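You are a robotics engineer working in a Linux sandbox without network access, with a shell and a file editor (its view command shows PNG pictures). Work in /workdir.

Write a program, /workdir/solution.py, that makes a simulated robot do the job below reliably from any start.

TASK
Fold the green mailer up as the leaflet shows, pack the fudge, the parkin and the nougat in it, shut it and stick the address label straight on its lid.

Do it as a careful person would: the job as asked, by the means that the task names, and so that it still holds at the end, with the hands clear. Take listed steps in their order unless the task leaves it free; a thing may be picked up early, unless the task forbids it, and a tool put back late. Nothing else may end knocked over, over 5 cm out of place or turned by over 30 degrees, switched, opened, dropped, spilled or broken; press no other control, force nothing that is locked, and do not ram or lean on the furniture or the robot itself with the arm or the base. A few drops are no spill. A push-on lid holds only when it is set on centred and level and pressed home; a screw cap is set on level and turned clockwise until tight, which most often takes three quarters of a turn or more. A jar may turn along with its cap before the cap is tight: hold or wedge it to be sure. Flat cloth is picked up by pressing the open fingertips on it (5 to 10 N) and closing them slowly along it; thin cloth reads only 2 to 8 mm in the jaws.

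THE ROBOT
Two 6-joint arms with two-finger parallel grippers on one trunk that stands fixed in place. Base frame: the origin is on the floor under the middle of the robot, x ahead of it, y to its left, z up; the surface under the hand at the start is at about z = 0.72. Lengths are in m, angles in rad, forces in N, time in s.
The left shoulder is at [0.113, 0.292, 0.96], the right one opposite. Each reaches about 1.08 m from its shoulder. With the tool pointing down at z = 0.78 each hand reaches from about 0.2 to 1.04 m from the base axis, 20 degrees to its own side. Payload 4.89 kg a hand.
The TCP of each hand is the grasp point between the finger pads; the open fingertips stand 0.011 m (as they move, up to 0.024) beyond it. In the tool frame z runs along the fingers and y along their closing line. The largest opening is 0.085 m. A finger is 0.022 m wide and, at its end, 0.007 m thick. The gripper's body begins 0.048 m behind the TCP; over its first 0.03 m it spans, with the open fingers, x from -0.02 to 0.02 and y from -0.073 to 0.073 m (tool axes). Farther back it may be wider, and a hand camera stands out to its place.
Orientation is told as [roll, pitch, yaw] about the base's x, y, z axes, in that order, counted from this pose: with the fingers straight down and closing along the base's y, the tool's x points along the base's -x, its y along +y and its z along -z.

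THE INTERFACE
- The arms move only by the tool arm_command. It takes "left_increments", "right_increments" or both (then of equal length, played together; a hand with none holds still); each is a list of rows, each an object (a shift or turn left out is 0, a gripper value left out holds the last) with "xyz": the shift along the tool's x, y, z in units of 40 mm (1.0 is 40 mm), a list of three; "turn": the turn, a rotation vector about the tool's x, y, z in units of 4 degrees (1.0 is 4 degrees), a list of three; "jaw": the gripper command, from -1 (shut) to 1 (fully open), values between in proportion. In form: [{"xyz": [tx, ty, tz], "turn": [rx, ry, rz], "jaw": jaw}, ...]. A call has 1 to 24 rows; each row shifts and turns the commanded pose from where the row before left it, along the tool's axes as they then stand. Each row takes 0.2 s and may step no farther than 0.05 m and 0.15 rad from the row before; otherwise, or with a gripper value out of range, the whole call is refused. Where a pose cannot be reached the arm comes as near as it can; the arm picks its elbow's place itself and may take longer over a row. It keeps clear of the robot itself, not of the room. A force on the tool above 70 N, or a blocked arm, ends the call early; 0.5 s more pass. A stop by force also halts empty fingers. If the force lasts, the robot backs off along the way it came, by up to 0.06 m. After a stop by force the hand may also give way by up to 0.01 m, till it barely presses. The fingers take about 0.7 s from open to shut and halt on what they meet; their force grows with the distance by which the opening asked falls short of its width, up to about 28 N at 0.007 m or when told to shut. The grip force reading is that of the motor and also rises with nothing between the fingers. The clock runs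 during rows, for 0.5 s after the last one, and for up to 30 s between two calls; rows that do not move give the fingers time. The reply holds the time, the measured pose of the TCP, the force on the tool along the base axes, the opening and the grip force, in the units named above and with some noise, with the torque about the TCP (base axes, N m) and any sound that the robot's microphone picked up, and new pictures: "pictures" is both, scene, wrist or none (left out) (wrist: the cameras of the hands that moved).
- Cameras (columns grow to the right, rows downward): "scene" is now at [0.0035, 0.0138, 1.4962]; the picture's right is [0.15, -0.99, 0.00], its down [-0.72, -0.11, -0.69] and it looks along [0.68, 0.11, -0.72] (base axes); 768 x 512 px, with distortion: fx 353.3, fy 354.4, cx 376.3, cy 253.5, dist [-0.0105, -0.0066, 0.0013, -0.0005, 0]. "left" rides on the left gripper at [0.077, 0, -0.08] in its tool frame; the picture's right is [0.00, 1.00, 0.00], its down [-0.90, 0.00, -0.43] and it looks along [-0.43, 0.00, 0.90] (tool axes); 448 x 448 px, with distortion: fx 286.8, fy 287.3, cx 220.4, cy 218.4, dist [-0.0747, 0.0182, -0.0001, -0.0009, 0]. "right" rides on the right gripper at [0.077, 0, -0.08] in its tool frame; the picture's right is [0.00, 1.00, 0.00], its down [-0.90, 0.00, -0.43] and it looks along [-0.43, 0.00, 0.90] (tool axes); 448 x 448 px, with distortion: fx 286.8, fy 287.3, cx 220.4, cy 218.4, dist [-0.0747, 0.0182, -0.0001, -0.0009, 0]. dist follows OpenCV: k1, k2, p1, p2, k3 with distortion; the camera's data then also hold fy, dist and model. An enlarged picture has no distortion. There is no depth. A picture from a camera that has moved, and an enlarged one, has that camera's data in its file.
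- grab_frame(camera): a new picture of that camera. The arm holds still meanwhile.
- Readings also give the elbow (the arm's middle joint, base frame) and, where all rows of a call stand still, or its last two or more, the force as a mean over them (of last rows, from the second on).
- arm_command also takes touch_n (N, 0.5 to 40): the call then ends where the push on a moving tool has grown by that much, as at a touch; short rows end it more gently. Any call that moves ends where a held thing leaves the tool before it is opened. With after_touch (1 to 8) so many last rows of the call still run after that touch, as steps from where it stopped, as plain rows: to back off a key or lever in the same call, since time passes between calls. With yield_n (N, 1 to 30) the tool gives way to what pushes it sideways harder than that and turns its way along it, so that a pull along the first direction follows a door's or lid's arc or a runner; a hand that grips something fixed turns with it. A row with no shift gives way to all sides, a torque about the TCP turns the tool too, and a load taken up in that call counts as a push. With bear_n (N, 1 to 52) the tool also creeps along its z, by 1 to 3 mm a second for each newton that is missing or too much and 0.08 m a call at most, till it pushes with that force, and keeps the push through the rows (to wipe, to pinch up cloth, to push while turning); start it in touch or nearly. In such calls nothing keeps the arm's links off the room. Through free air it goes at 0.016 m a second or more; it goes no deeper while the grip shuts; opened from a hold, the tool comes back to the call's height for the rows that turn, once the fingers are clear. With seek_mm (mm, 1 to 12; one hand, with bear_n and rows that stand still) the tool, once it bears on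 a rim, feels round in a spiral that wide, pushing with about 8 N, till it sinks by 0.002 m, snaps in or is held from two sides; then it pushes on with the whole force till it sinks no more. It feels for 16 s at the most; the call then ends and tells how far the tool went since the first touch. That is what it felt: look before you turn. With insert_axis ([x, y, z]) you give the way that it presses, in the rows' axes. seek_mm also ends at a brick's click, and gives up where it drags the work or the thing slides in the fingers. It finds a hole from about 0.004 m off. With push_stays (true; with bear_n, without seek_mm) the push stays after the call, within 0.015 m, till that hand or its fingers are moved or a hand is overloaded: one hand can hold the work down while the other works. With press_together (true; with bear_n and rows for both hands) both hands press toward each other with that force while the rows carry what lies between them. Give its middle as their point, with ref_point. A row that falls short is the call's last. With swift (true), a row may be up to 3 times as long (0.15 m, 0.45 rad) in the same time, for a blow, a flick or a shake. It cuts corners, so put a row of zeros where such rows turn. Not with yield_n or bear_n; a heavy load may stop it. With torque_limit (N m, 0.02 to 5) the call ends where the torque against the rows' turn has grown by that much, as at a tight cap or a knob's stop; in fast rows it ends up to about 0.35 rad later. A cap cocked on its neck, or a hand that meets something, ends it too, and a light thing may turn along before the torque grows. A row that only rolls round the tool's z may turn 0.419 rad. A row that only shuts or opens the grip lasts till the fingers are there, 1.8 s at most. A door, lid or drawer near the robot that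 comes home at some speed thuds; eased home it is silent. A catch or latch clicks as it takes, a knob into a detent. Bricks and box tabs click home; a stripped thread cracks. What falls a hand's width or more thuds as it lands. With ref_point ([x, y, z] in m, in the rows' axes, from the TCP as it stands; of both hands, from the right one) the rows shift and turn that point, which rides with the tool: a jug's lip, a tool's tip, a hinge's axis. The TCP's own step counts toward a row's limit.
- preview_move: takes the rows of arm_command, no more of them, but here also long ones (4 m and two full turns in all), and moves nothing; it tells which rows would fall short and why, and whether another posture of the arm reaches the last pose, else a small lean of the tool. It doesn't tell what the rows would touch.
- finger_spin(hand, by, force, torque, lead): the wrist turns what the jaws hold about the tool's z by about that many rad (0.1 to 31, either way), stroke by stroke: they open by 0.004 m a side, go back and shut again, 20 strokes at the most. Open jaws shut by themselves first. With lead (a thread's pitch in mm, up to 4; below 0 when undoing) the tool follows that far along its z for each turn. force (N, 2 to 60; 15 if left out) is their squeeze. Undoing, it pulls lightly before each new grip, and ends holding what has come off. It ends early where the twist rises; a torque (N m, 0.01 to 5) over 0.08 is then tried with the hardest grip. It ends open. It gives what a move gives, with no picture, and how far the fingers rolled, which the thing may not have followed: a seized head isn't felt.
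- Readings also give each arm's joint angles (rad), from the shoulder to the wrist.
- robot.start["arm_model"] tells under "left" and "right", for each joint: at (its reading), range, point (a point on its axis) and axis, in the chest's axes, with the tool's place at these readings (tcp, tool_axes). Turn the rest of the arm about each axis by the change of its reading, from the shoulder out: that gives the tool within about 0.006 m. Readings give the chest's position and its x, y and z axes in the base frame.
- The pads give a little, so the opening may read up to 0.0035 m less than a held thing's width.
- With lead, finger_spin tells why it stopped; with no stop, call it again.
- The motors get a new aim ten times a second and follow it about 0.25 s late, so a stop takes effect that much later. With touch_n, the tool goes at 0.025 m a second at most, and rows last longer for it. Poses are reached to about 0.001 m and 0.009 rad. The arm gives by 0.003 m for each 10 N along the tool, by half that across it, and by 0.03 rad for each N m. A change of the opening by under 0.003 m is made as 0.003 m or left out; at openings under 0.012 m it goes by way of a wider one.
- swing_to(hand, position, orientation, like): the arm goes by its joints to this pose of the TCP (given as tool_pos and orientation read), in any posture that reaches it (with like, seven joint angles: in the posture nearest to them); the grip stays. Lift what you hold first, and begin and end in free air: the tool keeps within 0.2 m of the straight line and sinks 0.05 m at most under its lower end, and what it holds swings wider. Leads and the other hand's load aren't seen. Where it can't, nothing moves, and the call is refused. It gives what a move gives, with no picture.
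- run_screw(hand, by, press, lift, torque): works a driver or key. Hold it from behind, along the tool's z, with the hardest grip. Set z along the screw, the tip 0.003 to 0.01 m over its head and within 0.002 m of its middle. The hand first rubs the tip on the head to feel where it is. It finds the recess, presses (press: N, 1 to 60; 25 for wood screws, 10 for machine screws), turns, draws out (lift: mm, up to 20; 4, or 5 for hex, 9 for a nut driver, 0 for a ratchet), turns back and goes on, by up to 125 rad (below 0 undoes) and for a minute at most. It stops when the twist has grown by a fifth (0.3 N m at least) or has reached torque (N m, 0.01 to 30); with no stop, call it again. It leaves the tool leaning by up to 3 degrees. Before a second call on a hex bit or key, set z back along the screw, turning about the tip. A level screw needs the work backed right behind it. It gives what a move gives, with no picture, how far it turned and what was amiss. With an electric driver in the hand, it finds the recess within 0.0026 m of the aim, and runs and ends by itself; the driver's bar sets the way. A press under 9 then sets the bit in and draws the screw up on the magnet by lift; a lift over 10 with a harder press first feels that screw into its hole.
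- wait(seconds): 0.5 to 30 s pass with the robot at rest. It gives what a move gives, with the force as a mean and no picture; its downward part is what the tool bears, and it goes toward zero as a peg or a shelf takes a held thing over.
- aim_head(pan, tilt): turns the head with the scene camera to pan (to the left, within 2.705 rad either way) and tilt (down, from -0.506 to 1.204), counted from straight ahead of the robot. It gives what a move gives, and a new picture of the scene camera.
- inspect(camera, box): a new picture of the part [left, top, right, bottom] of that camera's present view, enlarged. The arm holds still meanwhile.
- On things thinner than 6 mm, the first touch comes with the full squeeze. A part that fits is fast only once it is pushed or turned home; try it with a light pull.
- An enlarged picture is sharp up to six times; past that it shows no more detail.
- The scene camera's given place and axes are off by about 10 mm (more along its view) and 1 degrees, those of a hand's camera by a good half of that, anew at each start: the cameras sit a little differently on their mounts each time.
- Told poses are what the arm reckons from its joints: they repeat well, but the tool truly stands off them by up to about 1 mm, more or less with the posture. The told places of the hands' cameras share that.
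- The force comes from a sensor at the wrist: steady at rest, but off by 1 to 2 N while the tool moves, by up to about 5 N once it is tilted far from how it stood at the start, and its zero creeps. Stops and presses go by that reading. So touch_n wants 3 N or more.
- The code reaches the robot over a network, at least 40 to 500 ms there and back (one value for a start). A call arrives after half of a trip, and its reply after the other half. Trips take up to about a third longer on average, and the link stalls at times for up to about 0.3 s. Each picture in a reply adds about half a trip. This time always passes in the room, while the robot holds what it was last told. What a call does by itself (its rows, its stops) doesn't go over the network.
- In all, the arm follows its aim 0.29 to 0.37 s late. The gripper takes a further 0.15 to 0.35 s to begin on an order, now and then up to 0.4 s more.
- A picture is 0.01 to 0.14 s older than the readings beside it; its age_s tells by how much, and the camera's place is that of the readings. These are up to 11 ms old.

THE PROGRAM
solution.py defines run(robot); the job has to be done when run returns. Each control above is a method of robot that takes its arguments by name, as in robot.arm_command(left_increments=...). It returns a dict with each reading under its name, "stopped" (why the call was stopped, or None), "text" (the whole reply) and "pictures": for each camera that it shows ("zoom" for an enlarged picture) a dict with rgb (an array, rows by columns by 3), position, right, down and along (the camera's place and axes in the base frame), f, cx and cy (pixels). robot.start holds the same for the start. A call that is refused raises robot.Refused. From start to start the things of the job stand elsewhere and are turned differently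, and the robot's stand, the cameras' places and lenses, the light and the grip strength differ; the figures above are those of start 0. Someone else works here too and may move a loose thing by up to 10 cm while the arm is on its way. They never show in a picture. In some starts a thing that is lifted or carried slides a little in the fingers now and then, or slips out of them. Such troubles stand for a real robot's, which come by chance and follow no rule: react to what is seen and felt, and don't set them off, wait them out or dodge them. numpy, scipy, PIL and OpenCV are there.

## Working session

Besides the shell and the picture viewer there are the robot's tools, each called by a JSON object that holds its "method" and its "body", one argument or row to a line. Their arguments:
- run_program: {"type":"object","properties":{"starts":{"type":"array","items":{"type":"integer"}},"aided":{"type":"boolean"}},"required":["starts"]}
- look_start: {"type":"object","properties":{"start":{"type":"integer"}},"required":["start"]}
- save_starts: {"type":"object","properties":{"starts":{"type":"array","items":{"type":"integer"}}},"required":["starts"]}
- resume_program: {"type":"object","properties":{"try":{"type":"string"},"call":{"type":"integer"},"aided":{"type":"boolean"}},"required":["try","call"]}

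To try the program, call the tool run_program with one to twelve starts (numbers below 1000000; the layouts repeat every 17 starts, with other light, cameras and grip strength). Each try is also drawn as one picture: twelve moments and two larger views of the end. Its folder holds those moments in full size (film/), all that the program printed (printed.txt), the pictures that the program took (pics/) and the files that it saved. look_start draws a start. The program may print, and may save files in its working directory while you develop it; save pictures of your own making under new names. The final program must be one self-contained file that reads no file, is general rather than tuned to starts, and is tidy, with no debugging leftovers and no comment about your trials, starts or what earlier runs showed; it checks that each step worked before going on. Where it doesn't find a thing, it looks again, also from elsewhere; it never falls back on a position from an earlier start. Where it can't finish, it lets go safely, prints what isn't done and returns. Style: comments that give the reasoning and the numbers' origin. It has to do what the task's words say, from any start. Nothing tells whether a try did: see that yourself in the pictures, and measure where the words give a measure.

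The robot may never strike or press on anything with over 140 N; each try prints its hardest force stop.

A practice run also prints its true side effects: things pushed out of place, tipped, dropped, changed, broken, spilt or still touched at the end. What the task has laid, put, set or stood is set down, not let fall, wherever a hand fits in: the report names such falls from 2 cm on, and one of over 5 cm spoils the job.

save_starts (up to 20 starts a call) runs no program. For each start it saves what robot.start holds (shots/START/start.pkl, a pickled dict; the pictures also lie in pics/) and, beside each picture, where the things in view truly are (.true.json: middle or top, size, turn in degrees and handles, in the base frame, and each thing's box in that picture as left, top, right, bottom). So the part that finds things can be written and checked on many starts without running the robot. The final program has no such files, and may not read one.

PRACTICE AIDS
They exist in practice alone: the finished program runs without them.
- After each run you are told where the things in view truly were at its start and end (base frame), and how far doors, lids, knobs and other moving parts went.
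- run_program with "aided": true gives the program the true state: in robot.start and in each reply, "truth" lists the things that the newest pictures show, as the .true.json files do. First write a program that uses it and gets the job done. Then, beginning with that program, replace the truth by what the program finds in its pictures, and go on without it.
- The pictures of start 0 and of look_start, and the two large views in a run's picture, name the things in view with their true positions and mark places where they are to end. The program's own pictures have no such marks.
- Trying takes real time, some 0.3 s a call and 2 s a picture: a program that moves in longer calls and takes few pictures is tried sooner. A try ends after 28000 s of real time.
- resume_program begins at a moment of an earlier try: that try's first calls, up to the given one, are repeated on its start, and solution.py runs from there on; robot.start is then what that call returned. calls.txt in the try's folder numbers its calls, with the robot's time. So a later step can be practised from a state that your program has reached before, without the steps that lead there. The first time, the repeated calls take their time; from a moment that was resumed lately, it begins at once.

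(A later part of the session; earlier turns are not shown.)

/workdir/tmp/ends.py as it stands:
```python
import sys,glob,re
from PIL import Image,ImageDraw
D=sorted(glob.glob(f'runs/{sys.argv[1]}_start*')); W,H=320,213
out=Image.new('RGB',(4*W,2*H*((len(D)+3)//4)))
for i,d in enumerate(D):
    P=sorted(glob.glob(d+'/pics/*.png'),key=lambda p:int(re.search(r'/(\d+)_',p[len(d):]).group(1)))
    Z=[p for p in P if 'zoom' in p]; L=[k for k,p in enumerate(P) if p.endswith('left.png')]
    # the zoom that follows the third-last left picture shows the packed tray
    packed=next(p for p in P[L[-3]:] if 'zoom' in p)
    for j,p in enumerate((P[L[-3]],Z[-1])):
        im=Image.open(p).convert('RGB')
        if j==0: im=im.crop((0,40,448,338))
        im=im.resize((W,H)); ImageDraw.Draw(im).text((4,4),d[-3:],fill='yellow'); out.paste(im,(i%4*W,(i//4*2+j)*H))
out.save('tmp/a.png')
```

View /workdir/tmp/a.png

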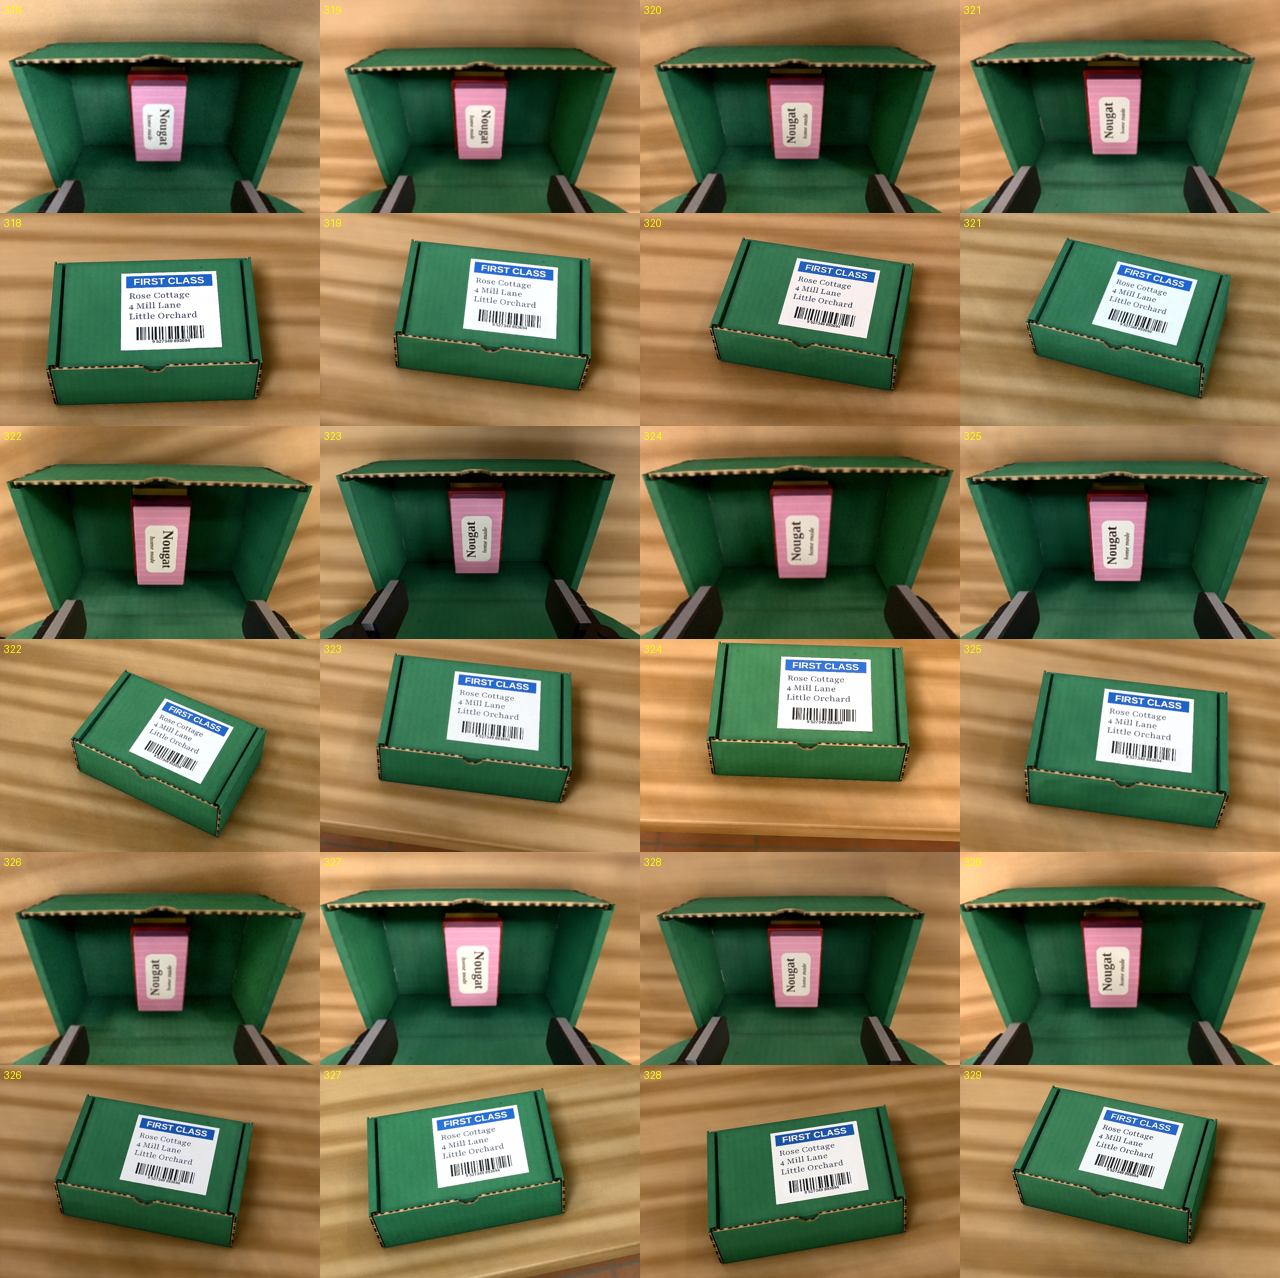

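```bash
cd /workdir
cmp solution.py old/final_b.py && echo same
```

```text
same
```

{"method": "run_program", "body": {
  "starts": [330,331,332,333,334,335,336,337,338,339,340,341]
}}

```text
start 330: the program ran to its end; ended at 898 s after 435 calls; force stops 0; side effects: none; picture: runs/086_start330/film.png
truly, at the start (base frame, m): green mailer middle [0.679, -0.105, 0.721], turned 64.0 degrees; fudge middle [0.812, 0.266, 0.728], turned 82.0 degrees; green mailer inside top [0.675, -0.103, 0.723], turned 64.0 degrees; parkin middle [0.91, 0.312, 0.728], turned -86.0 degrees; nougat middle [0.912, 0.149, 0.728], turned -83.0 degrees; address label middle [0.849, -0.454, 0.795], turned -97.0 degrees; green mailer left back ear middle [0.533, -0.176, 0.721], turned to 0.0 degrees (shut 90.0, open 0.0); green mailer left wall top middle [0.599, -0.266, 0.721], turned to 0.0 degrees (shut 90.0, open 0.0); green mailer left inner wall middle [0.582, -0.301, 0.721], turned to 0.0 degrees (shut 90.0, open 0.0); green mailer left outer wall middle [0.617, -0.23, 0.721], turned to 0.0 degrees (shut 90.0, open 0.0); green mailer left lid wing middle [0.447, -0.123, 0.721], turned to 0.0 degrees (shut 90.0, open 0.0); green mailer back wall middle [0.589, -0.06, 0.721], turned to -0.0 degrees (shut 90.0, open 0.0); green mailer left front ear middle [0.711, -0.264, 0.721], turned to -0.0 degrees (shut 90.0, open 0.0); green mailer lid middle [0.5, -0.016, 0.721], turned to -0.0 degrees (shut 90.0, open 0.0); green mailer right inner wall middle [0.776, 0.092, 0.721], turned to 0.0 degrees (shut 90.0, open 0.0); green mailer right lid wing middle [0.553, 0.091, 0.721], turned to 0.0 degrees (shut 90.0, open 0.0)
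truly, at the end (base frame, m): green mailer middle [0.482, 0.005, 0.721], turned -89.0 degrees; address label middle [0.483, -0.014, 0.794], turned -90.0 degrees
truly, parts that move: green mailer left back ear turns from 90 (shut) to 0 (open) degrees: 0 at the start, -8.9 to 146.7 on the way, 89.6 at the end; green mailer left wall top turns from 90 (shut) to 0 (open) degrees: 0 at the start, 0 to 99.8 on the way, 81.8 at the end; green mailer left inner wall turns from 90 (shut) to 0 (open) degrees: 0 at the start, 0 to 108.5 on the way, 97.6 at the end; green mailer left outer wall turns from 90 (shut) to 0 (open) degrees: 0 at the start, -0.1 to 90.3 on the way, 89.7 at the end; green mailer left lid wing turns from 90 (shut) to 0 (open) degrees: 0 at the start, 0 to 164.1 on the way, 97 at the end; green mailer back wall turns from 90 (shut) to 0 (open) degrees: -0 at the start, -0 to 140.3 on the way, 90.6 at the end; green mailer left front ear turns from 90 (shut) to 0 (open) degrees: -0 at the start, -10.7 to 145 on the way, 89.6 at the end; green mailer lid turns from 90 (shut) to 0 (open) degrees: -0 at the start, -2.3 to 91.5 on the way, 91.5 at the end

start 331: the program ran to its end; ended at 887 s after 431 calls; force stops 0; side effects: none; picture: runs/086_start331/film.png
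truly, at the start (base frame, m): green mailer middle [0.67, -0.096, 0.721], turned 131.0 degrees; fudge middle [0.534, 0.347, 0.728], turned 170.0 degrees; green mailer inside top [0.667, -0.099, 0.723], turned 131.0 degrees; parkin middle [0.776, 0.218, 0.728], turned 2.0 degrees; nougat middle [0.712, 0.418, 0.728], turned 78.0 degrees; address label middle [0.717, -0.42, 0.795], turned -96.0 degrees; green mailer left back ear middle [0.681, -0.258, 0.721], turned to 0.0 degrees (shut 90.0, open 0.0); green mailer left lid wing middle [0.599, -0.318, 0.721], turned to 0.0 degrees (shut 90.0, open 0.0); green mailer back wall middle [0.594, -0.163, 0.721], turned to -0.0 degrees (shut 90.0, open 0.0); green mailer lid middle [0.52, -0.228, 0.721], turned to -0.0 degrees (shut 90.0, open 0.0); green mailer left outer wall middle [0.763, -0.201, 0.721], turned to 0.0 degrees (shut 90.0, open 0.0); label feeder middle [0.753, -0.424, 0.757], turned -96.0 degrees; green mailer left wall top middle [0.789, -0.231, 0.721], turned to 0.0 degrees (shut 90.0, open 0.0); green mailer left inner wall middle [0.815, -0.261, 0.721], turned to 0.0 degrees (shut 90.0, open 0.0); green mailer tuck flap middle [0.449, -0.291, 0.721], turned to -0.0 degrees (shut 90.0, open 0.0); green mailer left front ear middle [0.83, -0.128, 0.721], turned to -0.0 degrees (shut 90.0, open 0.0)
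truly, at the end (base frame, m): green mailer middle [0.484, 0.006, 0.721], turned -89.0 degrees; address label middle [0.485, -0.012, 0.794], turned -89.0 degrees
truly, parts that move: green mailer left back ear turns from 90 (shut) to 0 (open) degrees: 0 at the start, -9.6 to 143.3 on the way, 89.6 at the end; green mailer left lid wing turns from 90 (shut) to 0 (open) degrees: 0 at the start, 0 to 161.5 on the way, 95.8 at the end; green mailer back wall turns from 90 (shut) to 0 (open) degrees: -0 at the start, -0 to 140.6 on the way, 90.6 at the end; green mailer lid turns from 90 (shut) to 0 (open) degrees: -0 at the start, -2.6 to 91.5 on the way, 91.5 at the end; green mailer left outer wall turns from 90 (shut) to 0 (open) degrees: 0 at the start, -0.1 to 90.3 on the way, 89.7 at the end; green mailer left wall top turns from 90 (shut) to 0 (open) degrees: 0 at the start, 0 to 99.8 on the way, 82.5 at the end; green mailer left inner wall turns from 90 (shut) to 0 (open) degrees: 0 at the start, 0 to 109.4 on the way, 96.8 at the end; green mailer tuck flap turns from 90 (shut) to 0 (open) degrees: -0 at the start, -0.1 to 109.3 on the way, 88.1 at the end

start 332: the program ran to its end; ended at 870 s after 426 calls; force stops 0; side effects: none; picture: runs/086_start332/film.png
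truly, at the start (base frame, m): green mailer middle [0.701, 0.139, 0.721], turned 161.0 degrees; fudge middle [0.681, 0.388, 0.728], turned 142.0 degrees; green mailer inside top [0.699, 0.135, 0.723], turned 161.0 degrees; parkin middle [0.721, 0.535, 0.728], turned 2.0 degrees; nougat middle [0.832, 0.443, 0.728], turned -60.0 degrees; address label middle [0.855, -0.322, 0.795], turned -119.0 degrees; green mailer right lid wing middle [0.522, -0.011, 0.721], turned to 0.0 degrees (shut 90.0, open 0.0); green mailer tuck flap middle [0.604, -0.14, 0.721], turned to -0.0 degrees (shut 90.0, open 0.0); green mailer lid middle [0.635, -0.05, 0.721], turned to -0.0 degrees (shut 90.0, open 0.0); green mailer right back ear middle [0.546, 0.087, 0.721], turned to 0.0 degrees (shut 90.0, open 0.0); green mailer back wall middle [0.668, 0.044, 0.721], turned to -0.0 degrees (shut 90.0, open 0.0); green mailer left lid wing middle [0.748, -0.089, 0.721], turned to 0.0 degrees (shut 90.0, open 0.0); green mailer right front ear middle [0.611, 0.275, 0.721], turned to -0.0 degrees (shut 90.0, open 0.0); green mailer left back ear middle [0.79, 0.003, 0.721], turned to 0.0 degrees (shut 90.0, open 0.0); green mailer right outer wall middle [0.568, 0.185, 0.721], turned to 0.0 degrees (shut 90.0, open 0.0); green mailer right wall top middle [0.531, 0.198, 0.721], turned to 0.0 degrees (shut 90.0, open 0.0)
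truly, at the end (base frame, m): green mailer middle [0.484, 0.003, 0.721], turned -89.0 degrees; address label middle [0.485, -0.015, 0.794], turned -89.0 degrees
truly, parts that move: green mailer right lid wing turns from 90 (shut) to 0 (open) degrees: 0 at the start, 0 to 163.2 on the way, 97.2 at the end; green mailer tuck flap turns from 90 (shut) to 0 (open) degrees: -0 at the start, -0 to 111.9 on the way, 88.1 at the end; green mailer lid turns from 90 (shut) to 0 (open) degrees: -0 at the start, -2.6 to 91.5 on the way, 91.5 at the end; green mailer right back ear turns from 90 (shut) to 0 (open) degrees: 0 at the start, -0.8 to 146.6 on the way, 89.6 at the end; green mailer back wall turns from 90 (shut) to 0 (open) degrees: -0 at the start, -0 to 140.3 on the way, 90.6 at the end; green mailer left lid wing turns from 90 (shut) to 0 (open) degrees: 0 at the start, 0 to 161.7 on the way, 95.7 at the end; green mailer right front ear turns from 90 (shut) to 0 (open) degrees: -0 at the start, -11.7 to 145.9 on the way, 89.6 at the end; green mailer left back ear turns from 90 (shut) to 0 (open) degrees: 0 at the start, -8.8 to 145.2 on the way, 89.6 at the end

start 333: the program ran to its end; ended at 956 s after 489 calls; force stops 0; side effects: none; picture: runs/086_start333/film.png
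truly, at the start (base frame, m): green mailer middle [0.725, -0.116, 0.721], turned -1.0 degrees; fudge middle [0.934, 0.023, 0.728], turned 6.0 degrees; green mailer inside top [0.725, -0.112, 0.723], turned -1.0 degrees; parkin middle [0.958, 0.163, 0.728], turned -121.0 degrees; nougat middle [0.903, 0.399, 0.728], turned -135.0 degrees; address label middle [0.729, -0.434, 0.795], turned -129.0 degrees; green mailer tuck flap middle [0.732, 0.179, 0.721], turned to -0.0 degrees (shut 90.0, open 0.0); green mailer left lid wing middle [0.61, 0.087, 0.721], turned to 0.0 degrees (shut 90.0, open 0.0); green mailer lid middle [0.73, 0.084, 0.721], turned to -0.0 degrees (shut 90.0, open 0.0); label feeder middle [0.758, -0.458, 0.757], turned -129.0 degrees; green mailer right lid wing middle [0.849, 0.081, 0.721], turned to 0.0 degrees (shut 90.0, open 0.0); green mailer left back ear middle [0.599, -0.013, 0.721], turned to 0.0 degrees (shut 90.0, open 0.0); green mailer back wall middle [0.727, -0.015, 0.721], turned to -0.0 degrees (shut 90.0, open 0.0); green mailer left front ear middle [0.594, -0.212, 0.721], turned to -0.0 degrees (shut 90.0, open 0.0); green mailer front wall middle [0.722, -0.216, 0.721], turned to 0.0 degrees (shut 90.0, open 0.0); green mailer right back ear middle [0.856, -0.02, 0.721], turned to 0.0 degrees (shut 90.0, open 0.0)
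truly, at the end (base frame, m): green mailer middle [0.481, 0.003, 0.721], turned -90.0 degrees; address label middle [0.482, -0.014, 0.794], turned -90.0 degrees
truly, parts that move: green mailer tuck flap turns from 90 (shut) to 0 (open) degrees: -0 at the start, -0.1 to 110.2 on the way, 88.1 at the end; green mailer left lid wing turns from 90 (shut) to 0 (open) degrees: 0 at the start, 0 to 161.8 on the way, 95.9 at the end; green mailer lid turns from 90 (shut) to 0 (open) degrees: -0 at the start, -2.7 to 91.5 on the way, 91.5 at the end; green mailer right lid wing turns from 90 (shut) to 0 (open) degrees: 0 at the start, 0 to 162.4 on the way, 96.5 at the end; green mailer left back ear turns from 90 (shut) to 0 (open) degrees: 0 at the start, -8.7 to 143.8 on the way, 89.6 at the end; green mailer back wall turns from 90 (shut) to 0 (open) degrees: -0 at the start, -0 to 140.2 on the way, 90.6 at the end; green mailer left front ear turns from 90 (shut) to 0 (open) degrees: -0 at the start, -14.9 to 143.5 on the way, 89.6 at the end; green mailer front wall turns from 90 (shut) to 0 (open) degrees: 0 at the start, 0 to 142.4 on the way, 89.4 at the end

start 334: the program ran to its end; ended at 859 s after 437 calls; force stops 0; side effects: none; picture: runs/086_start334/film.png
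truly, at the start (base frame, m): green mailer middle [0.473, 0.053, 0.721], turned -151.0 degrees; fudge middle [0.538, 0.366, 0.728], turned 111.0 degrees; green mailer inside top [0.475, 0.049, 0.723], turned -151.0 degrees; parkin middle [0.814, 0.197, 0.728], turned 99.0 degrees; nougat middle [0.702, 0.399, 0.728], turned 104.0 degrees; address label middle [0.745, -0.392, 0.795], turned -62.0 degrees; green mailer lid middle [0.57, -0.121, 0.721], turned to -0.0 degrees (shut 90.0, open 0.0); green mailer right lid wing middle [0.466, -0.18, 0.721], turned to 0.0 degrees (shut 90.0, open 0.0); green mailer tuck flap middle [0.617, -0.204, 0.721], turned to -0.0 degrees (shut 90.0, open 0.0); green mailer back wall middle [0.522, -0.035, 0.721], turned to -0.0 degrees (shut 90.0, open 0.0); green mailer right back ear middle [0.409, -0.097, 0.721], turned to 0.0 degrees (shut 90.0, open 0.0); green mailer left front ear middle [0.537, 0.202, 0.721], turned to -0.0 degrees (shut 90.0, open 0.0); green mailer left lid wing middle [0.674, -0.063, 0.721], turned to 0.0 degrees (shut 90.0, open 0.0); green mailer left back ear middle [0.633, 0.029, 0.721], turned to 0.0 degrees (shut 90.0, open 0.0); green mailer left inner wall middle [0.664, 0.16, 0.721], turned to 0.0 degrees (shut 90.0, open 0.0); green mailer left wall top middle [0.63, 0.141, 0.721], turned to 0.0 degrees (shut 90.0, open 0.0)
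truly, at the end (base frame, m): green mailer middle [0.481, 0.007, 0.721], turned -90.0 degrees; address label middle [0.483, -0.011, 0.794], turned -90.0 degrees
truly, parts that move: green mailer lid turns from 90 (shut) to 0 (open) degrees: -0 at the start, -2.6 to 91.5 on the way, 91.5 at the end; green mailer right lid wing turns from 90 (shut) to 0 (open) degrees: 0 at the start, 0 to 162.1 on the way, 96 at the end; green mailer tuck flap turns from 90 (shut) to 0 (open) degrees: -0 at the start, -0.1 to 111.5 on the way, 88.1 at the end; green mailer back wall turns from 90 (shut) to 0 (open) degrees: -0 at the start, -0 to 140.1 on the way, 90.6 at the end; green mailer right back ear turns from 90 (shut) to 0 (open) degrees: 0 at the start, -0.8 to 146.5 on the way, 89.6 at the end; green mailer left front ear turns from 90 (shut) to 0 (open) degrees: -0 at the start, -13.7 to 145.1 on the way, 89.6 at the end; green mailer left lid wing turns from 90 (shut) to 0 (open) degrees: 0 at the start, 0 to 163.3 on the way, 96.8 at the end; green mailer left back ear turns from 90 (shut) to 0 (open) degrees: 0 at the start, -8.5 to 145.4 on the way, 89.6 at the end

start 335: the program ran to its end; ended at 875 s after 447 calls; force stops 0; side effects: none; picture: runs/086_start335/film.png
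truly, at the start (base frame, m): green mailer middle [0.62, -0.034, 0.721], turned 139.0 degrees; fudge middle [0.616, 0.228, 0.728], turned 98.0 degrees; green mailer inside top [0.618, -0.037, 0.723], turned 139.0 degrees; parkin middle [0.744, 0.27, 0.728], turned -150.0 degrees; nougat middle [0.824, 0.43, 0.728], turned 26.0 degrees; address label middle [0.697, -0.416, 0.795], turned -61.0 degrees; green mailer left back ear middle [0.653, -0.194, 0.721], turned to 0.0 degrees (shut 90.0, open 0.0); green mailer left lid wing middle [0.581, -0.264, 0.721], turned to 0.0 degrees (shut 90.0, open 0.0); green mailer right front ear middle [0.587, 0.125, 0.721], turned to -0.0 degrees (shut 90.0, open 0.0); green mailer back wall middle [0.555, -0.111, 0.721], turned to -0.0 degrees (shut 90.0, open 0.0); green mailer left outer wall middle [0.726, -0.126, 0.721], turned to 0.0 degrees (shut 90.0, open 0.0); green mailer lid middle [0.49, -0.186, 0.721], turned to -0.0 degrees (shut 90.0, open 0.0); label feeder middle [0.729, -0.398, 0.757], turned -61.0 degrees; green mailer left wall top middle [0.757, -0.152, 0.721], turned to 0.0 degrees (shut 90.0, open 0.0); green mailer left inner wall middle [0.786, -0.177, 0.721], turned to 0.0 degrees (shut 90.0, open 0.0); green mailer right inner wall middle [0.454, 0.108, 0.721], turned to 0.0 degrees (shut 90.0, open 0.0)
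truly, at the end (base frame, m): green mailer middle [0.484, 0.005, 0.721], turned -90.0 degrees; address label middle [0.484, -0.013, 0.794], turned -90.0 degrees
truly, parts that move: green mailer left back ear turns from 90 (shut) to 0 (open) degrees: 0 at the start, -9.1 to 144 on the way, 89.6 at the end; green mailer left lid wing turns from 90 (shut) to 0 (open) degrees: 0 at the start, 0 to 162.1 on the way, 96.5 at the end; green mailer right front ear turns from 90 (shut) to 0 (open) degrees: -0 at the start, -10.4 to 147.5 on the way, 89.6 at the end; green mailer back wall turns from 90 (shut) to 0 (open) degrees: -0 at the start, -0 to 140.4 on the way, 90.6 at the end; green mailer left outer wall turns from 90 (shut) to 0 (open) degrees: 0 at the start, -0.1 to 90.3 on the way, 89.6 at the end; green mailer lid turns from 90 (shut) to 0 (open) degrees: -0 at the start, -2.5 to 91.5 on the way, 91.5 at the end; green mailer left wall top turns from 90 (shut) to 0 (open) degrees: 0 at the start, 0 to 99.8 on the way, 85.8 at the end; green mailer left inner wall turns from 90 (shut) to 0 (open) degrees: 0 at the start, 0 to 109.2 on the way, 93.7 at the end

start 336: the program ran to its end; ended at 935 s after 441 calls; force stops 0; side effects: none; picture: runs/086_start336/film.png
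truly, at the start (base frame, m): green mailer middle [0.633, 0.07, 0.721], turned -147.0 degrees; fudge middle [0.658, 0.487, 0.728], turned -156.0 degrees; green mailer inside top [0.635, 0.067, 0.723], turned -147.0 degrees; parkin middle [0.715, 0.327, 0.728], turned -128.0 degrees; nougat middle [0.909, 0.397, 0.728], turned -7.0 degrees; address label middle [0.862, -0.232, 0.795], turned -118.0 degrees; green mailer right back ear middle [0.58, -0.084, 0.721], turned to 0.0 degrees (shut 90.0, open 0.0); green mailer right lid wing middle [0.643, -0.162, 0.721], turned to 0.0 degrees (shut 90.0, open 0.0); green mailer right wall top middle [0.483, -0.029, 0.721], turned to 0.0 degrees (shut 90.0, open 0.0); green mailer right inner wall middle [0.45, -0.05, 0.721], turned to 0.0 degrees (shut 90.0, open 0.0); green mailer right outer wall middle [0.516, -0.007, 0.721], turned to 0.0 degrees (shut 90.0, open 0.0); green mailer back wall middle [0.688, -0.014, 0.721], turned to -0.0 degrees (shut 90.0, open 0.0); green mailer left front ear middle [0.686, 0.224, 0.721], turned to -0.0 degrees (shut 90.0, open 0.0); green mailer lid middle [0.743, -0.096, 0.721], turned to -0.0 degrees (shut 90.0, open 0.0); green mailer right front ear middle [0.471, 0.082, 0.721], turned to -0.0 degrees (shut 90.0, open 0.0); green mailer tuck flap middle [0.795, -0.176, 0.721], turned to -0.0 degrees (shut 90.0, open 0.0)
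truly, at the end (base frame, m): green mailer middle [0.483, 0.005, 0.721], turned -90.0 degrees; address label middle [0.484, -0.014, 0.794], turned -91.0 degrees
truly, parts that move: green mailer right back ear turns from 90 (shut) to 0 (open) degrees: 0 at the start, -0.7 to 144.6 on the way, 89.6 at the end; green mailer right lid wing turns from 90 (shut) to 0 (open) degrees: 0 at the start, 0 to 161.6 on the way, 95.3 at the end; green mailer right wall top turns from 90 (shut) to 0 (open) degrees: 0 at the start, 0 to 94.5 on the way, 82.9 at the end; green mailer right inner wall turns from 90 (shut) to 0 (open) degrees: 0 at the start, 0 to 109.4 on the way, 96.5 at the end; green mailer right outer wall turns from 90 (shut) to 0 (open) degrees: 0 at the start, 0 to 90.3 on the way, 89.7 at the end; green mailer back wall turns from 90 (shut) to 0 (open) degrees: -0 at the start, -0 to 140.8 on the way, 90.6 at the end; green mailer left front ear turns from 90 (shut) to 0 (open) degrees: -0 at the start, -13.7 to 146.3 on the way, 89.6 at the end; green mailer lid turns from 90 (shut) to 0 (open) degrees: -0 at the start, -2.5 to 91.5 on the way, 91.5 at the end

start 337: the program ran to its end; ended at 873 s after 442 calls; force stops 0; side effects: none; picture: runs/086_start337/film.png
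truly, at the start (base frame, m): green mailer middle [0.601, 0.121, 0.721], turned -104.0 degrees; fudge middle [0.533, 0.346, 0.728], turned 25.0 degrees; green mailer inside top [0.605, 0.121, 0.723], turned -104.0 degrees; parkin middle [0.83, 0.299, 0.728], turned -42.0 degrees; nougat middle [0.699, 0.517, 0.728], turned -170.0 degrees; address label middle [0.639, -0.348, 0.795], turned -90.0 degrees; green mailer right inner wall middle [0.55, -0.092, 0.721], turned to 0.0 degrees (shut 90.0, open 0.0); green mailer right wall top middle [0.559, -0.053, 0.721], turned to 0.0 degrees (shut 90.0, open 0.0); green mailer right outer wall middle [0.568, -0.015, 0.721], turned to 0.0 degrees (shut 90.0, open 0.0); green mailer right back ear middle [0.667, -0.027, 0.721], turned to 0.0 degrees (shut 90.0, open 0.0); green mailer right front ear middle [0.475, 0.019, 0.721], turned to -0.0 degrees (shut 90.0, open 0.0); green mailer left inner wall middle [0.653, 0.334, 0.721], turned to 0.0 degrees (shut 90.0, open 0.0); green mailer left front ear middle [0.535, 0.27, 0.721], turned to -0.0 degrees (shut 90.0, open 0.0); green mailer left wall top middle [0.643, 0.296, 0.721], turned to 0.0 degrees (shut 90.0, open 0.0); green mailer left outer wall middle [0.634, 0.258, 0.721], turned to 0.0 degrees (shut 90.0, open 0.0); green mailer right lid wing middle [0.768, -0.042, 0.721], turned to 0.0 degrees (shut 90.0, open 0.0)
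truly, at the end (base frame, m): green mailer middle [0.484, 0.065, 0.721], turned -100.0 degrees; address label middle [0.484, 0.046, 0.794], turned -100.0 degrees; label feeder middle [0.676, -0.349, 0.757], turned -90.0 degrees; green mailer left wall top middle [0.501, 0.164, 0.795], turned to 84.7 degrees (shut 90.0, open 0.0)
truly, parts that move: green mailer right inner wall turns from 90 (shut) to 0 (open) degrees: 0 at the start, 0 to 110 on the way, 97.1 at the end; green mailer right wall top turns from 90 (shut) to 0 (open) degrees: 0 at the start, 0 to 90.7 on the way, 82.3 at the end; green mailer right outer wall turns from 90 (shut) to 0 (open) degrees: 0 at the start, 0 to 90.3 on the way, 89.7 at the end; green mailer right back ear turns from 90 (shut) to 0 (open) degrees: 0 at the start, -0.8 to 146 on the way, 89.6 at the end; green mailer right front ear turns from 90 (shut) to 0 (open) degrees: -0 at the start, -10.2 to 146.3 on the way, 89.6 at the end; green mailer left inner wall turns from 90 (shut) to 0 (open) degrees: 0 at the start, 0 to 109.2 on the way, 94.7 at the end; green mailer left front ear turns from 90 (shut) to 0 (open) degrees: -0 at the start, -10.2 to 146.6 on the way, 89.6 at the end; green mailer left wall top turns from 90 (shut) to 0 (open) degrees: 0 at the start, 0 to 99.8 on the way, 84.7 at the end

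start 338: the program ran to its end; ended at 909 s after 454 calls; force stops 0; side effects: none; picture: runs/086_start338/film.png
truly, at the start (base frame, m): green mailer middle [0.652, -0.033, 0.721], turned -13.0 degrees; fudge middle [0.522, 0.363, 0.728], turned -112.0 degrees; green mailer inside top [0.653, -0.029, 0.723], turned -13.0 degrees; parkin middle [0.637, 0.496, 0.728], turned -125.0 degrees; nougat middle [0.715, 0.37, 0.728], turned 125.0 degrees; address label middle [0.645, -0.332, 0.795], turned -70.0 degrees; green mailer left front ear middle [0.504, -0.1, 0.721], turned to -0.0 degrees (shut 90.0, open 0.0); green mailer front wall middle [0.629, -0.131, 0.721], turned to 0.0 degrees (shut 90.0, open 0.0); green mailer left outer wall middle [0.516, -0.001, 0.721], turned to 0.0 degrees (shut 90.0, open 0.0); green mailer left wall top middle [0.477, 0.008, 0.721], turned to 0.0 degrees (shut 90.0, open 0.0); green mailer left inner wall middle [0.439, 0.017, 0.721], turned to 0.0 degrees (shut 90.0, open 0.0); green mailer left back ear middle [0.549, 0.093, 0.721], turned to 0.0 degrees (shut 90.0, open 0.0); green mailer back wall middle [0.675, 0.065, 0.721], turned to -0.0 degrees (shut 90.0, open 0.0); green mailer tuck flap middle [0.72, 0.254, 0.721], turned to -0.0 degrees (shut 90.0, open 0.0); green mailer right front ear middle [0.755, -0.159, 0.721], turned to -0.0 degrees (shut 90.0, open 0.0); label feeder middle [0.68, -0.32, 0.757], turned -70.0 degrees
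truly, at the end (base frame, m): green mailer middle [0.485, 0.076, 0.721], turned -101.0 degrees; address label middle [0.485, 0.058, 0.794], turned -101.0 degrees; green mailer left wall top middle [0.504, 0.175, 0.795], turned to 83.0 degrees (shut 90.0, open 0.0); green mailer left front ear middle [0.469, 0.181, 0.757], turned to 89.6 degrees (shut 90.0, open 0.0)
truly, parts that move: green mailer left front ear turns from 90 (shut) to 0 (open) degrees: -0 at the start, -12.6 to 144.5 on the way, 89.6 at the end; green mailer front wall turns from 90 (shut) to 0 (open) degrees: 0 at the start, 0 to 141.1 on the way, 89.4 at the end; green mailer left outer wall turns from 90 (shut) to 0 (open) degrees: 0 at the start, -0.1 to 90.3 on the way, 89.7 at the end; green mailer left wall top turns from 90 (shut) to 0 (open) degrees: 0 at the start, 0 to 99.8 on the way, 83 at the end; green mailer left inner wall turns from 90 (shut) to 0 (open) degrees: 0 at the start, 0 to 109.1 on the way, 96.4 at the end; green mailer left back ear turns from 90 (shut) to 0 (open) degrees: 0 at the start, -8.8 to 143.6 on the way, 89.6 at the end; green mailer back wall turns from 90 (shut) to 0 (open) degrees: -0 at the start, -0 to 140.3 on the way, 90.6 at the end; green mailer tuck flap turns from 90 (shut) to 0 (open) degrees: -0 at the start, -0.4 to 111.6 on the way, 89 at the end

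start 339: the program ran to its end; ended at 847 s after 424 calls; force stops 0; side effects: none; picture: runs/086_start339/film.png
truly, at the start (base frame, m): green mailer middle [0.534, 0.113, 0.721], turned -15.0 degrees; fudge middle [0.486, 0.531, 0.728], turned 149.0 degrees; green mailer inside top [0.535, 0.117, 0.723], turned -15.0 degrees; parkin middle [0.789, 0.434, 0.728], turned -81.0 degrees; nougat middle [0.785, 0.57, 0.728], turned -13.0 degrees; address label middle [0.588, -0.242, 0.795], turned -123.0 degrees; green mailer right front ear middle [0.632, -0.017, 0.721], turned to -0.0 degrees (shut 90.0, open 0.0); green mailer front wall middle [0.507, 0.017, 0.721], turned to 0.0 degrees (shut 90.0, open 0.0); green mailer left lid wing middle [0.472, 0.338, 0.721], turned to 0.0 degrees (shut 90.0, open 0.0); green mailer right outer wall middle [0.669, 0.076, 0.721], turned to 0.0 degrees (shut 90.0, open 0.0); label feeder middle [0.619, -0.262, 0.757], turned -123.0 degrees; green mailer tuck flap middle [0.613, 0.397, 0.721], turned to -0.0 degrees (shut 90.0, open 0.0); green mailer right wall top middle [0.707, 0.065, 0.721], turned to 0.0 degrees (shut 90.0, open 0.0); green mailer left front ear middle [0.383, 0.052, 0.721], turned to -0.0 degrees (shut 90.0, open 0.0); green mailer left back ear middle [0.436, 0.243, 0.721], turned to 0.0 degrees (shut 90.0, open 0.0); green mailer right inner wall middle [0.745, 0.055, 0.721], turned to 0.0 degrees (shut 90.0, open 0.0)
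truly, at the end (base frame, m): green mailer middle [0.484, 0.127, 0.721], turned -109.0 degrees; address label middle [0.481, 0.111, 0.794], turned -109.0 degrees; green mailer left wall top middle [0.517, 0.222, 0.795], turned to 82.4 degrees (shut 90.0, open 0.0); green mailer left front ear middle [0.483, 0.233, 0.757], turned to 89.6 degrees (shut 90.0, open 0.0); green mailer left outer wall middle [0.518, 0.225, 0.758], turned to 89.7 degrees (shut 90.0, open 0.0); green mailer left inner wall middle [0.516, 0.218, 0.759], turned to 96.9 degrees (shut 90.0, open 0.0); green mailer left lid wing middle [0.515, 0.211, 0.765], turned to 96.2 degrees (shut 90.0, open 0.0); label feeder middle [0.619, -0.262, 0.757], turned -123.0 degrees
truly, parts that move: green mailer right front ear turns from 90 (shut) to 0 (open) degrees: -0 at the start, -11.4 to 147.6 on the way, 89.6 at the end; green mailer front wall turns from 90 (shut) to 0 (open) degrees: 0 at the start, 0 to 140.6 on the way, 89.4 at the end; green mailer left lid wing turns from 90 (shut) to 0 (open) degrees: 0 at the start, 0 to 162.5 on the way, 96.2 at the end; green mailer right outer wall turns from 90 (shut) to 0 (open) degrees: 0 at the start, 0 to 90.3 on the way, 89.7 at the end; green mailer tuck flap turns from 90 (shut) to 0 (open) degrees: -0 at the start, -0 to 110.4 on the way, 89 at the end; green mailer right wall top turns from 90 (shut) to 0 (open) degrees: 0 at the start, 0 to 89.3 on the way, 81.5 at the end; green mailer left front ear turns from 90 (shut) to 0 (open) degrees: -0 at the start, -11.4 to 144.3 on the way, 89.6 at the end; green mailer left back ear turns from 90 (shut) to 0 (open) degrees: 0 at the start, -9.1 to 142.5 on the way, 89.6 at the end

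start 340: the program ran to its end; ended at 928 s after 432 calls; force stops 0; side effects: none; picture: runs/086_start340/film.png
truly, at the start (base frame, m): green mailer middle [0.65, 0.095, 0.721], turned -128.0 degrees; fudge middle [0.744, 0.534, 0.728], turned 142.0 degrees; green mailer inside top [0.653, 0.093, 0.723], turned -128.0 degrees; parkin middle [0.876, 0.477, 0.728], turned 165.0 degrees; nougat middle [0.885, 0.56, 0.728], turned 175.0 degrees; address label middle [0.806, -0.307, 0.795], turned -115.0 degrees; green mailer right outer wall middle [0.564, -0.016, 0.721], turned to 0.0 degrees (shut 90.0, open 0.0); green mailer right wall top middle [0.54, -0.047, 0.721], turned to 0.0 degrees (shut 90.0, open 0.0); green mailer right inner wall middle [0.516, -0.078, 0.721], turned to 0.0 degrees (shut 90.0, open 0.0); green mailer right back ear middle [0.65, -0.067, 0.721], turned to 0.0 degrees (shut 90.0, open 0.0); green mailer right front ear middle [0.493, 0.054, 0.721], turned to -0.0 degrees (shut 90.0, open 0.0); green mailer back wall middle [0.73, 0.034, 0.721], turned to -0.0 degrees (shut 90.0, open 0.0); green mailer front wall middle [0.571, 0.157, 0.721], turned to 0.0 degrees (shut 90.0, open 0.0); green mailer left front ear middle [0.65, 0.258, 0.721], turned to -0.0 degrees (shut 90.0, open 0.0); green mailer right lid wing middle [0.735, -0.122, 0.721], turned to 0.0 degrees (shut 90.0, open 0.0); green mailer lid middle [0.808, -0.027, 0.721], turned to -0.0 degrees (shut 90.0, open 0.0)
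truly, at the end (base frame, m): green mailer middle [0.482, 0.006, 0.721], turned -90.0 degrees; address label middle [0.482, -0.013, 0.794], turned -90.0 degrees
truly, parts that move: green mailer right outer wall turns from 90 (shut) to 0 (open) degrees: 0 at the start, 0 to 90.3 on the way, 89.6 at the end; green mailer right wall top turns from 90 (shut) to 0 (open) degrees: 0 at the start, 0 to 91.5 on the way, 86.1 at the end; green mailer right inner wall turns from 90 (shut) to 0 (open) degrees: 0 at the start, 0 to 110 on the way, 93.3 at the end; green mailer right back ear turns from 90 (shut) to 0 (open) degrees: 0 at the start, -0.8 to 146.8 on the way, 89.6 at the end; green mailer right front ear turns from 90 (shut) to 0 (open) degrees: -0 at the start, -12 to 145.8 on the way, 89.6 at the end; green mailer back wall turns from 90 (shut) to 0 (open) degrees: -0 at the start, -0 to 139.8 on the way, 90.6 at the end; green mailer front wall turns from 90 (shut) to 0 (open) degrees: 0 at the start, 0 to 140.8 on the way, 89.4 at the end; green mailer left front ear turns from 90 (shut) to 0 (open) degrees: -0 at the start, -12 to 146.3 on the way, 89.6 at the end

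start 341: the program ran to its end; ended at 882 s after 420 calls; force stops 0; side effects: none; picture: runs/086_start341/film.png
truly, at the start (base frame, m): green mailer middle [0.591, 0.23, 0.721], turned 142.0 degrees; fudge middle [0.977, 0.325, 0.728], turned -167.0 degrees; green mailer inside top [0.588, 0.226, 0.723], turned 142.0 degrees; parkin middle [0.944, 0.507, 0.728], turned 41.0 degrees; nougat middle [0.79, 0.374, 0.728], turned -149.0 degrees; address label middle [0.805, -0.281, 0.795], turned -122.0 degrees; green mailer right front ear middle [0.55, 0.387, 0.721], turned to -0.0 degrees (shut 90.0, open 0.0); green mailer left lid wing middle [0.562, -0.002, 0.721], turned to 0.0 degrees (shut 90.0, open 0.0); green mailer left back ear middle [0.631, 0.072, 0.721], turned to 0.0 degrees (shut 90.0, open 0.0); green mailer right outer wall middle [0.48, 0.316, 0.721], turned to 0.0 degrees (shut 90.0, open 0.0); green mailer right wall top middle [0.449, 0.34, 0.721], turned to 0.0 degrees (shut 90.0, open 0.0); green mailer front wall middle [0.652, 0.309, 0.721], turned to 0.0 degrees (shut 90.0, open 0.0); green mailer lid middle [0.468, 0.072, 0.721], turned to 0.0 degrees (shut 90.0, open 0.0); green mailer right inner wall middle [0.418, 0.364, 0.721], turned to 0.0 degrees (shut 90.0, open 0.0); green mailer tuck flap middle [0.41, -0.003, 0.721], turned to -0.0 degrees (shut 90.0, open 0.0); green mailer back wall middle [0.529, 0.15, 0.721], turned to -0.0 degrees (shut 90.0, open 0.0)
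truly, at the end (base frame, m): green mailer middle [0.481, 0.008, 0.721], turned -91.0 degrees; address label middle [0.483, -0.011, 0.794], turned -90.0 degrees
truly, parts that move: green mailer right front ear turns from 90 (shut) to 0 (open) degrees: -0 at the start, -11.9 to 147.3 on the way, 89.6 at the end; green mailer left lid wing turns from 90 (shut) to 0 (open) degrees: 0 at the start, 0 to 160.3 on the way, 95.2 at the end; green mailer left back ear turns from 90 (shut) to 0 (open) degrees: 0 at the start, -9 to 143.7 on the way, 89.6 at the end; green mailer right outer wall turns from 90 (shut) to 0 (open) degrees: 0 at the start, 0 to 90.3 on the way, 89.7 at the end; green mailer right wall top turns from 90 (shut) to 0 (open) degrees: 0 at the start, 0 to 91 on the way, 81.8 at the end; green mailer front wall turns from 90 (shut) to 0 (open) degrees: 0 at the start, 0 to 140.8 on the way, 89.4 at the end; green mailer lid turns from 90 (shut) to 0 (open) degrees: 0 at the start, -2.9 to 91.5 on the way, 91.5 at the end; green mailer right inner wall turns from 90 (shut) to 0 (open) degrees: 0 at the start, 0 to 109.6 on the way, 97.6 at the end
```

```bash
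cd /workdir; cmp solution.py old/final_b.py && echo same; for d in runs/086_*; do wc -c $d/printed.txt; done; python3 tmp/ends.py 086; ls runs | tail -30
```

```text
same
0 runs/086_start330/printed.txt
0 runs/086_start331/printed.txt
0 runs/086_start332/printed.txt
0 runs/086_start333/printed.txt
0 runs/086_start334/printed.txt
0 runs/086_start335/printed.txt
0 runs/086_start336/printed.txt
0 runs/086_start337/printed.txt
0 runs/086_start338/printed.txt
0 runs/086_start339/printed.txt
0 runs/086_start340/printed.txt
0 runs/086_start341/printed.txt
079_start214
080_start214
081_start214
082_start214
083_start214
084_start220
085_start318
085_start319
085_start320
085_start321
085_start322
085_start323
085_start324
085_start325
085_start326
085_start327
085_start328
085_start329
086_start330
086_start331
086_start332
086_start333
086_start334
086_start335
086_start336
086_start337
086_start338
086_start339
086_start340
086_start341
```

View /workdir/tmp/a.png

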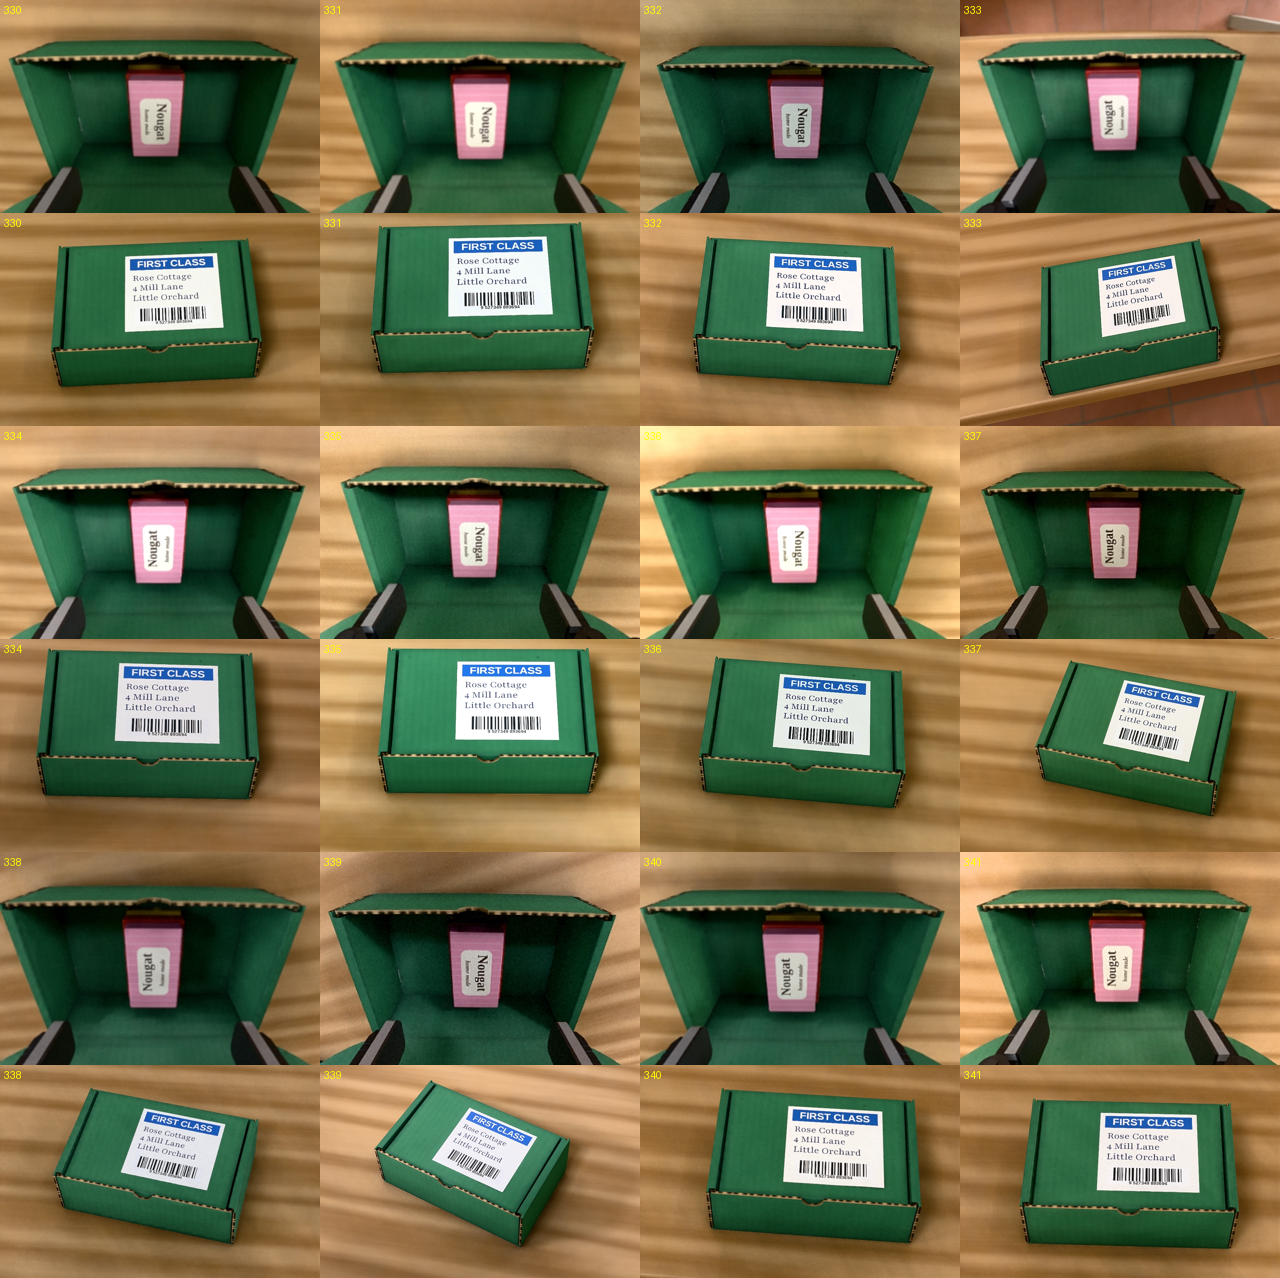

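```bash
cd /workdir; cat tmp/ends.py; ls runs/086_start330 runs/086_start330/film; ls runs/086_start330/pics | wc -l; grep -nE "open\(|pickle|truth|imwrite|\.save\(|np\.load" solution.py
```

```text
import sys,glob,re
from PIL import Image,ImageDraw
D=sorted(glob.glob(f'runs/{sys.argv[1]}_start*')); W,H=320,213
out=Image.new('RGB',(4*W,2*H*((len(D)+3)//4)))
for i,d in enumerate(D):
    P=sorted(glob.glob(d+'/pics/*.png'),key=lambda p:int(re.search(r'/(\d+)_',p[len(d):]).group(1)))
    Z=[p for p in P if 'zoom' in p]; L=[k for k,p in enumerate(P) if p.endswith('left.png')]
    # the zoom that follows the third-last left picture shows the packed tray
    packed=next(p for p in P[L[-3]:] if 'zoom' in p)
    for j,p in enumerate((P[L[-3]],Z[-1])):
        im=Image.open(p).convert('RGB')
        if j==0: im=im.crop((0,40,448,338))
        im=im.resize((W,H)); ImageDraw.Draw(im).text((4,4),d[-3:],fill='yellow'); out.paste(im,(i%4*W,(i//4*2+j)*H))
out.save('tmp/a.png')
runs/086_start330:
calls.txt
film
film.png
pics
printed.txt
solution.py

runs/086_start330/film:
00_0s.png
01_36s.png
02_63s.png
03_97s.png
04_135s.png
05_216s.png
06_324s.png
07_475s.png
08_567s.png
09_631s.png
10_740s.png
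11_898s.png
190
```

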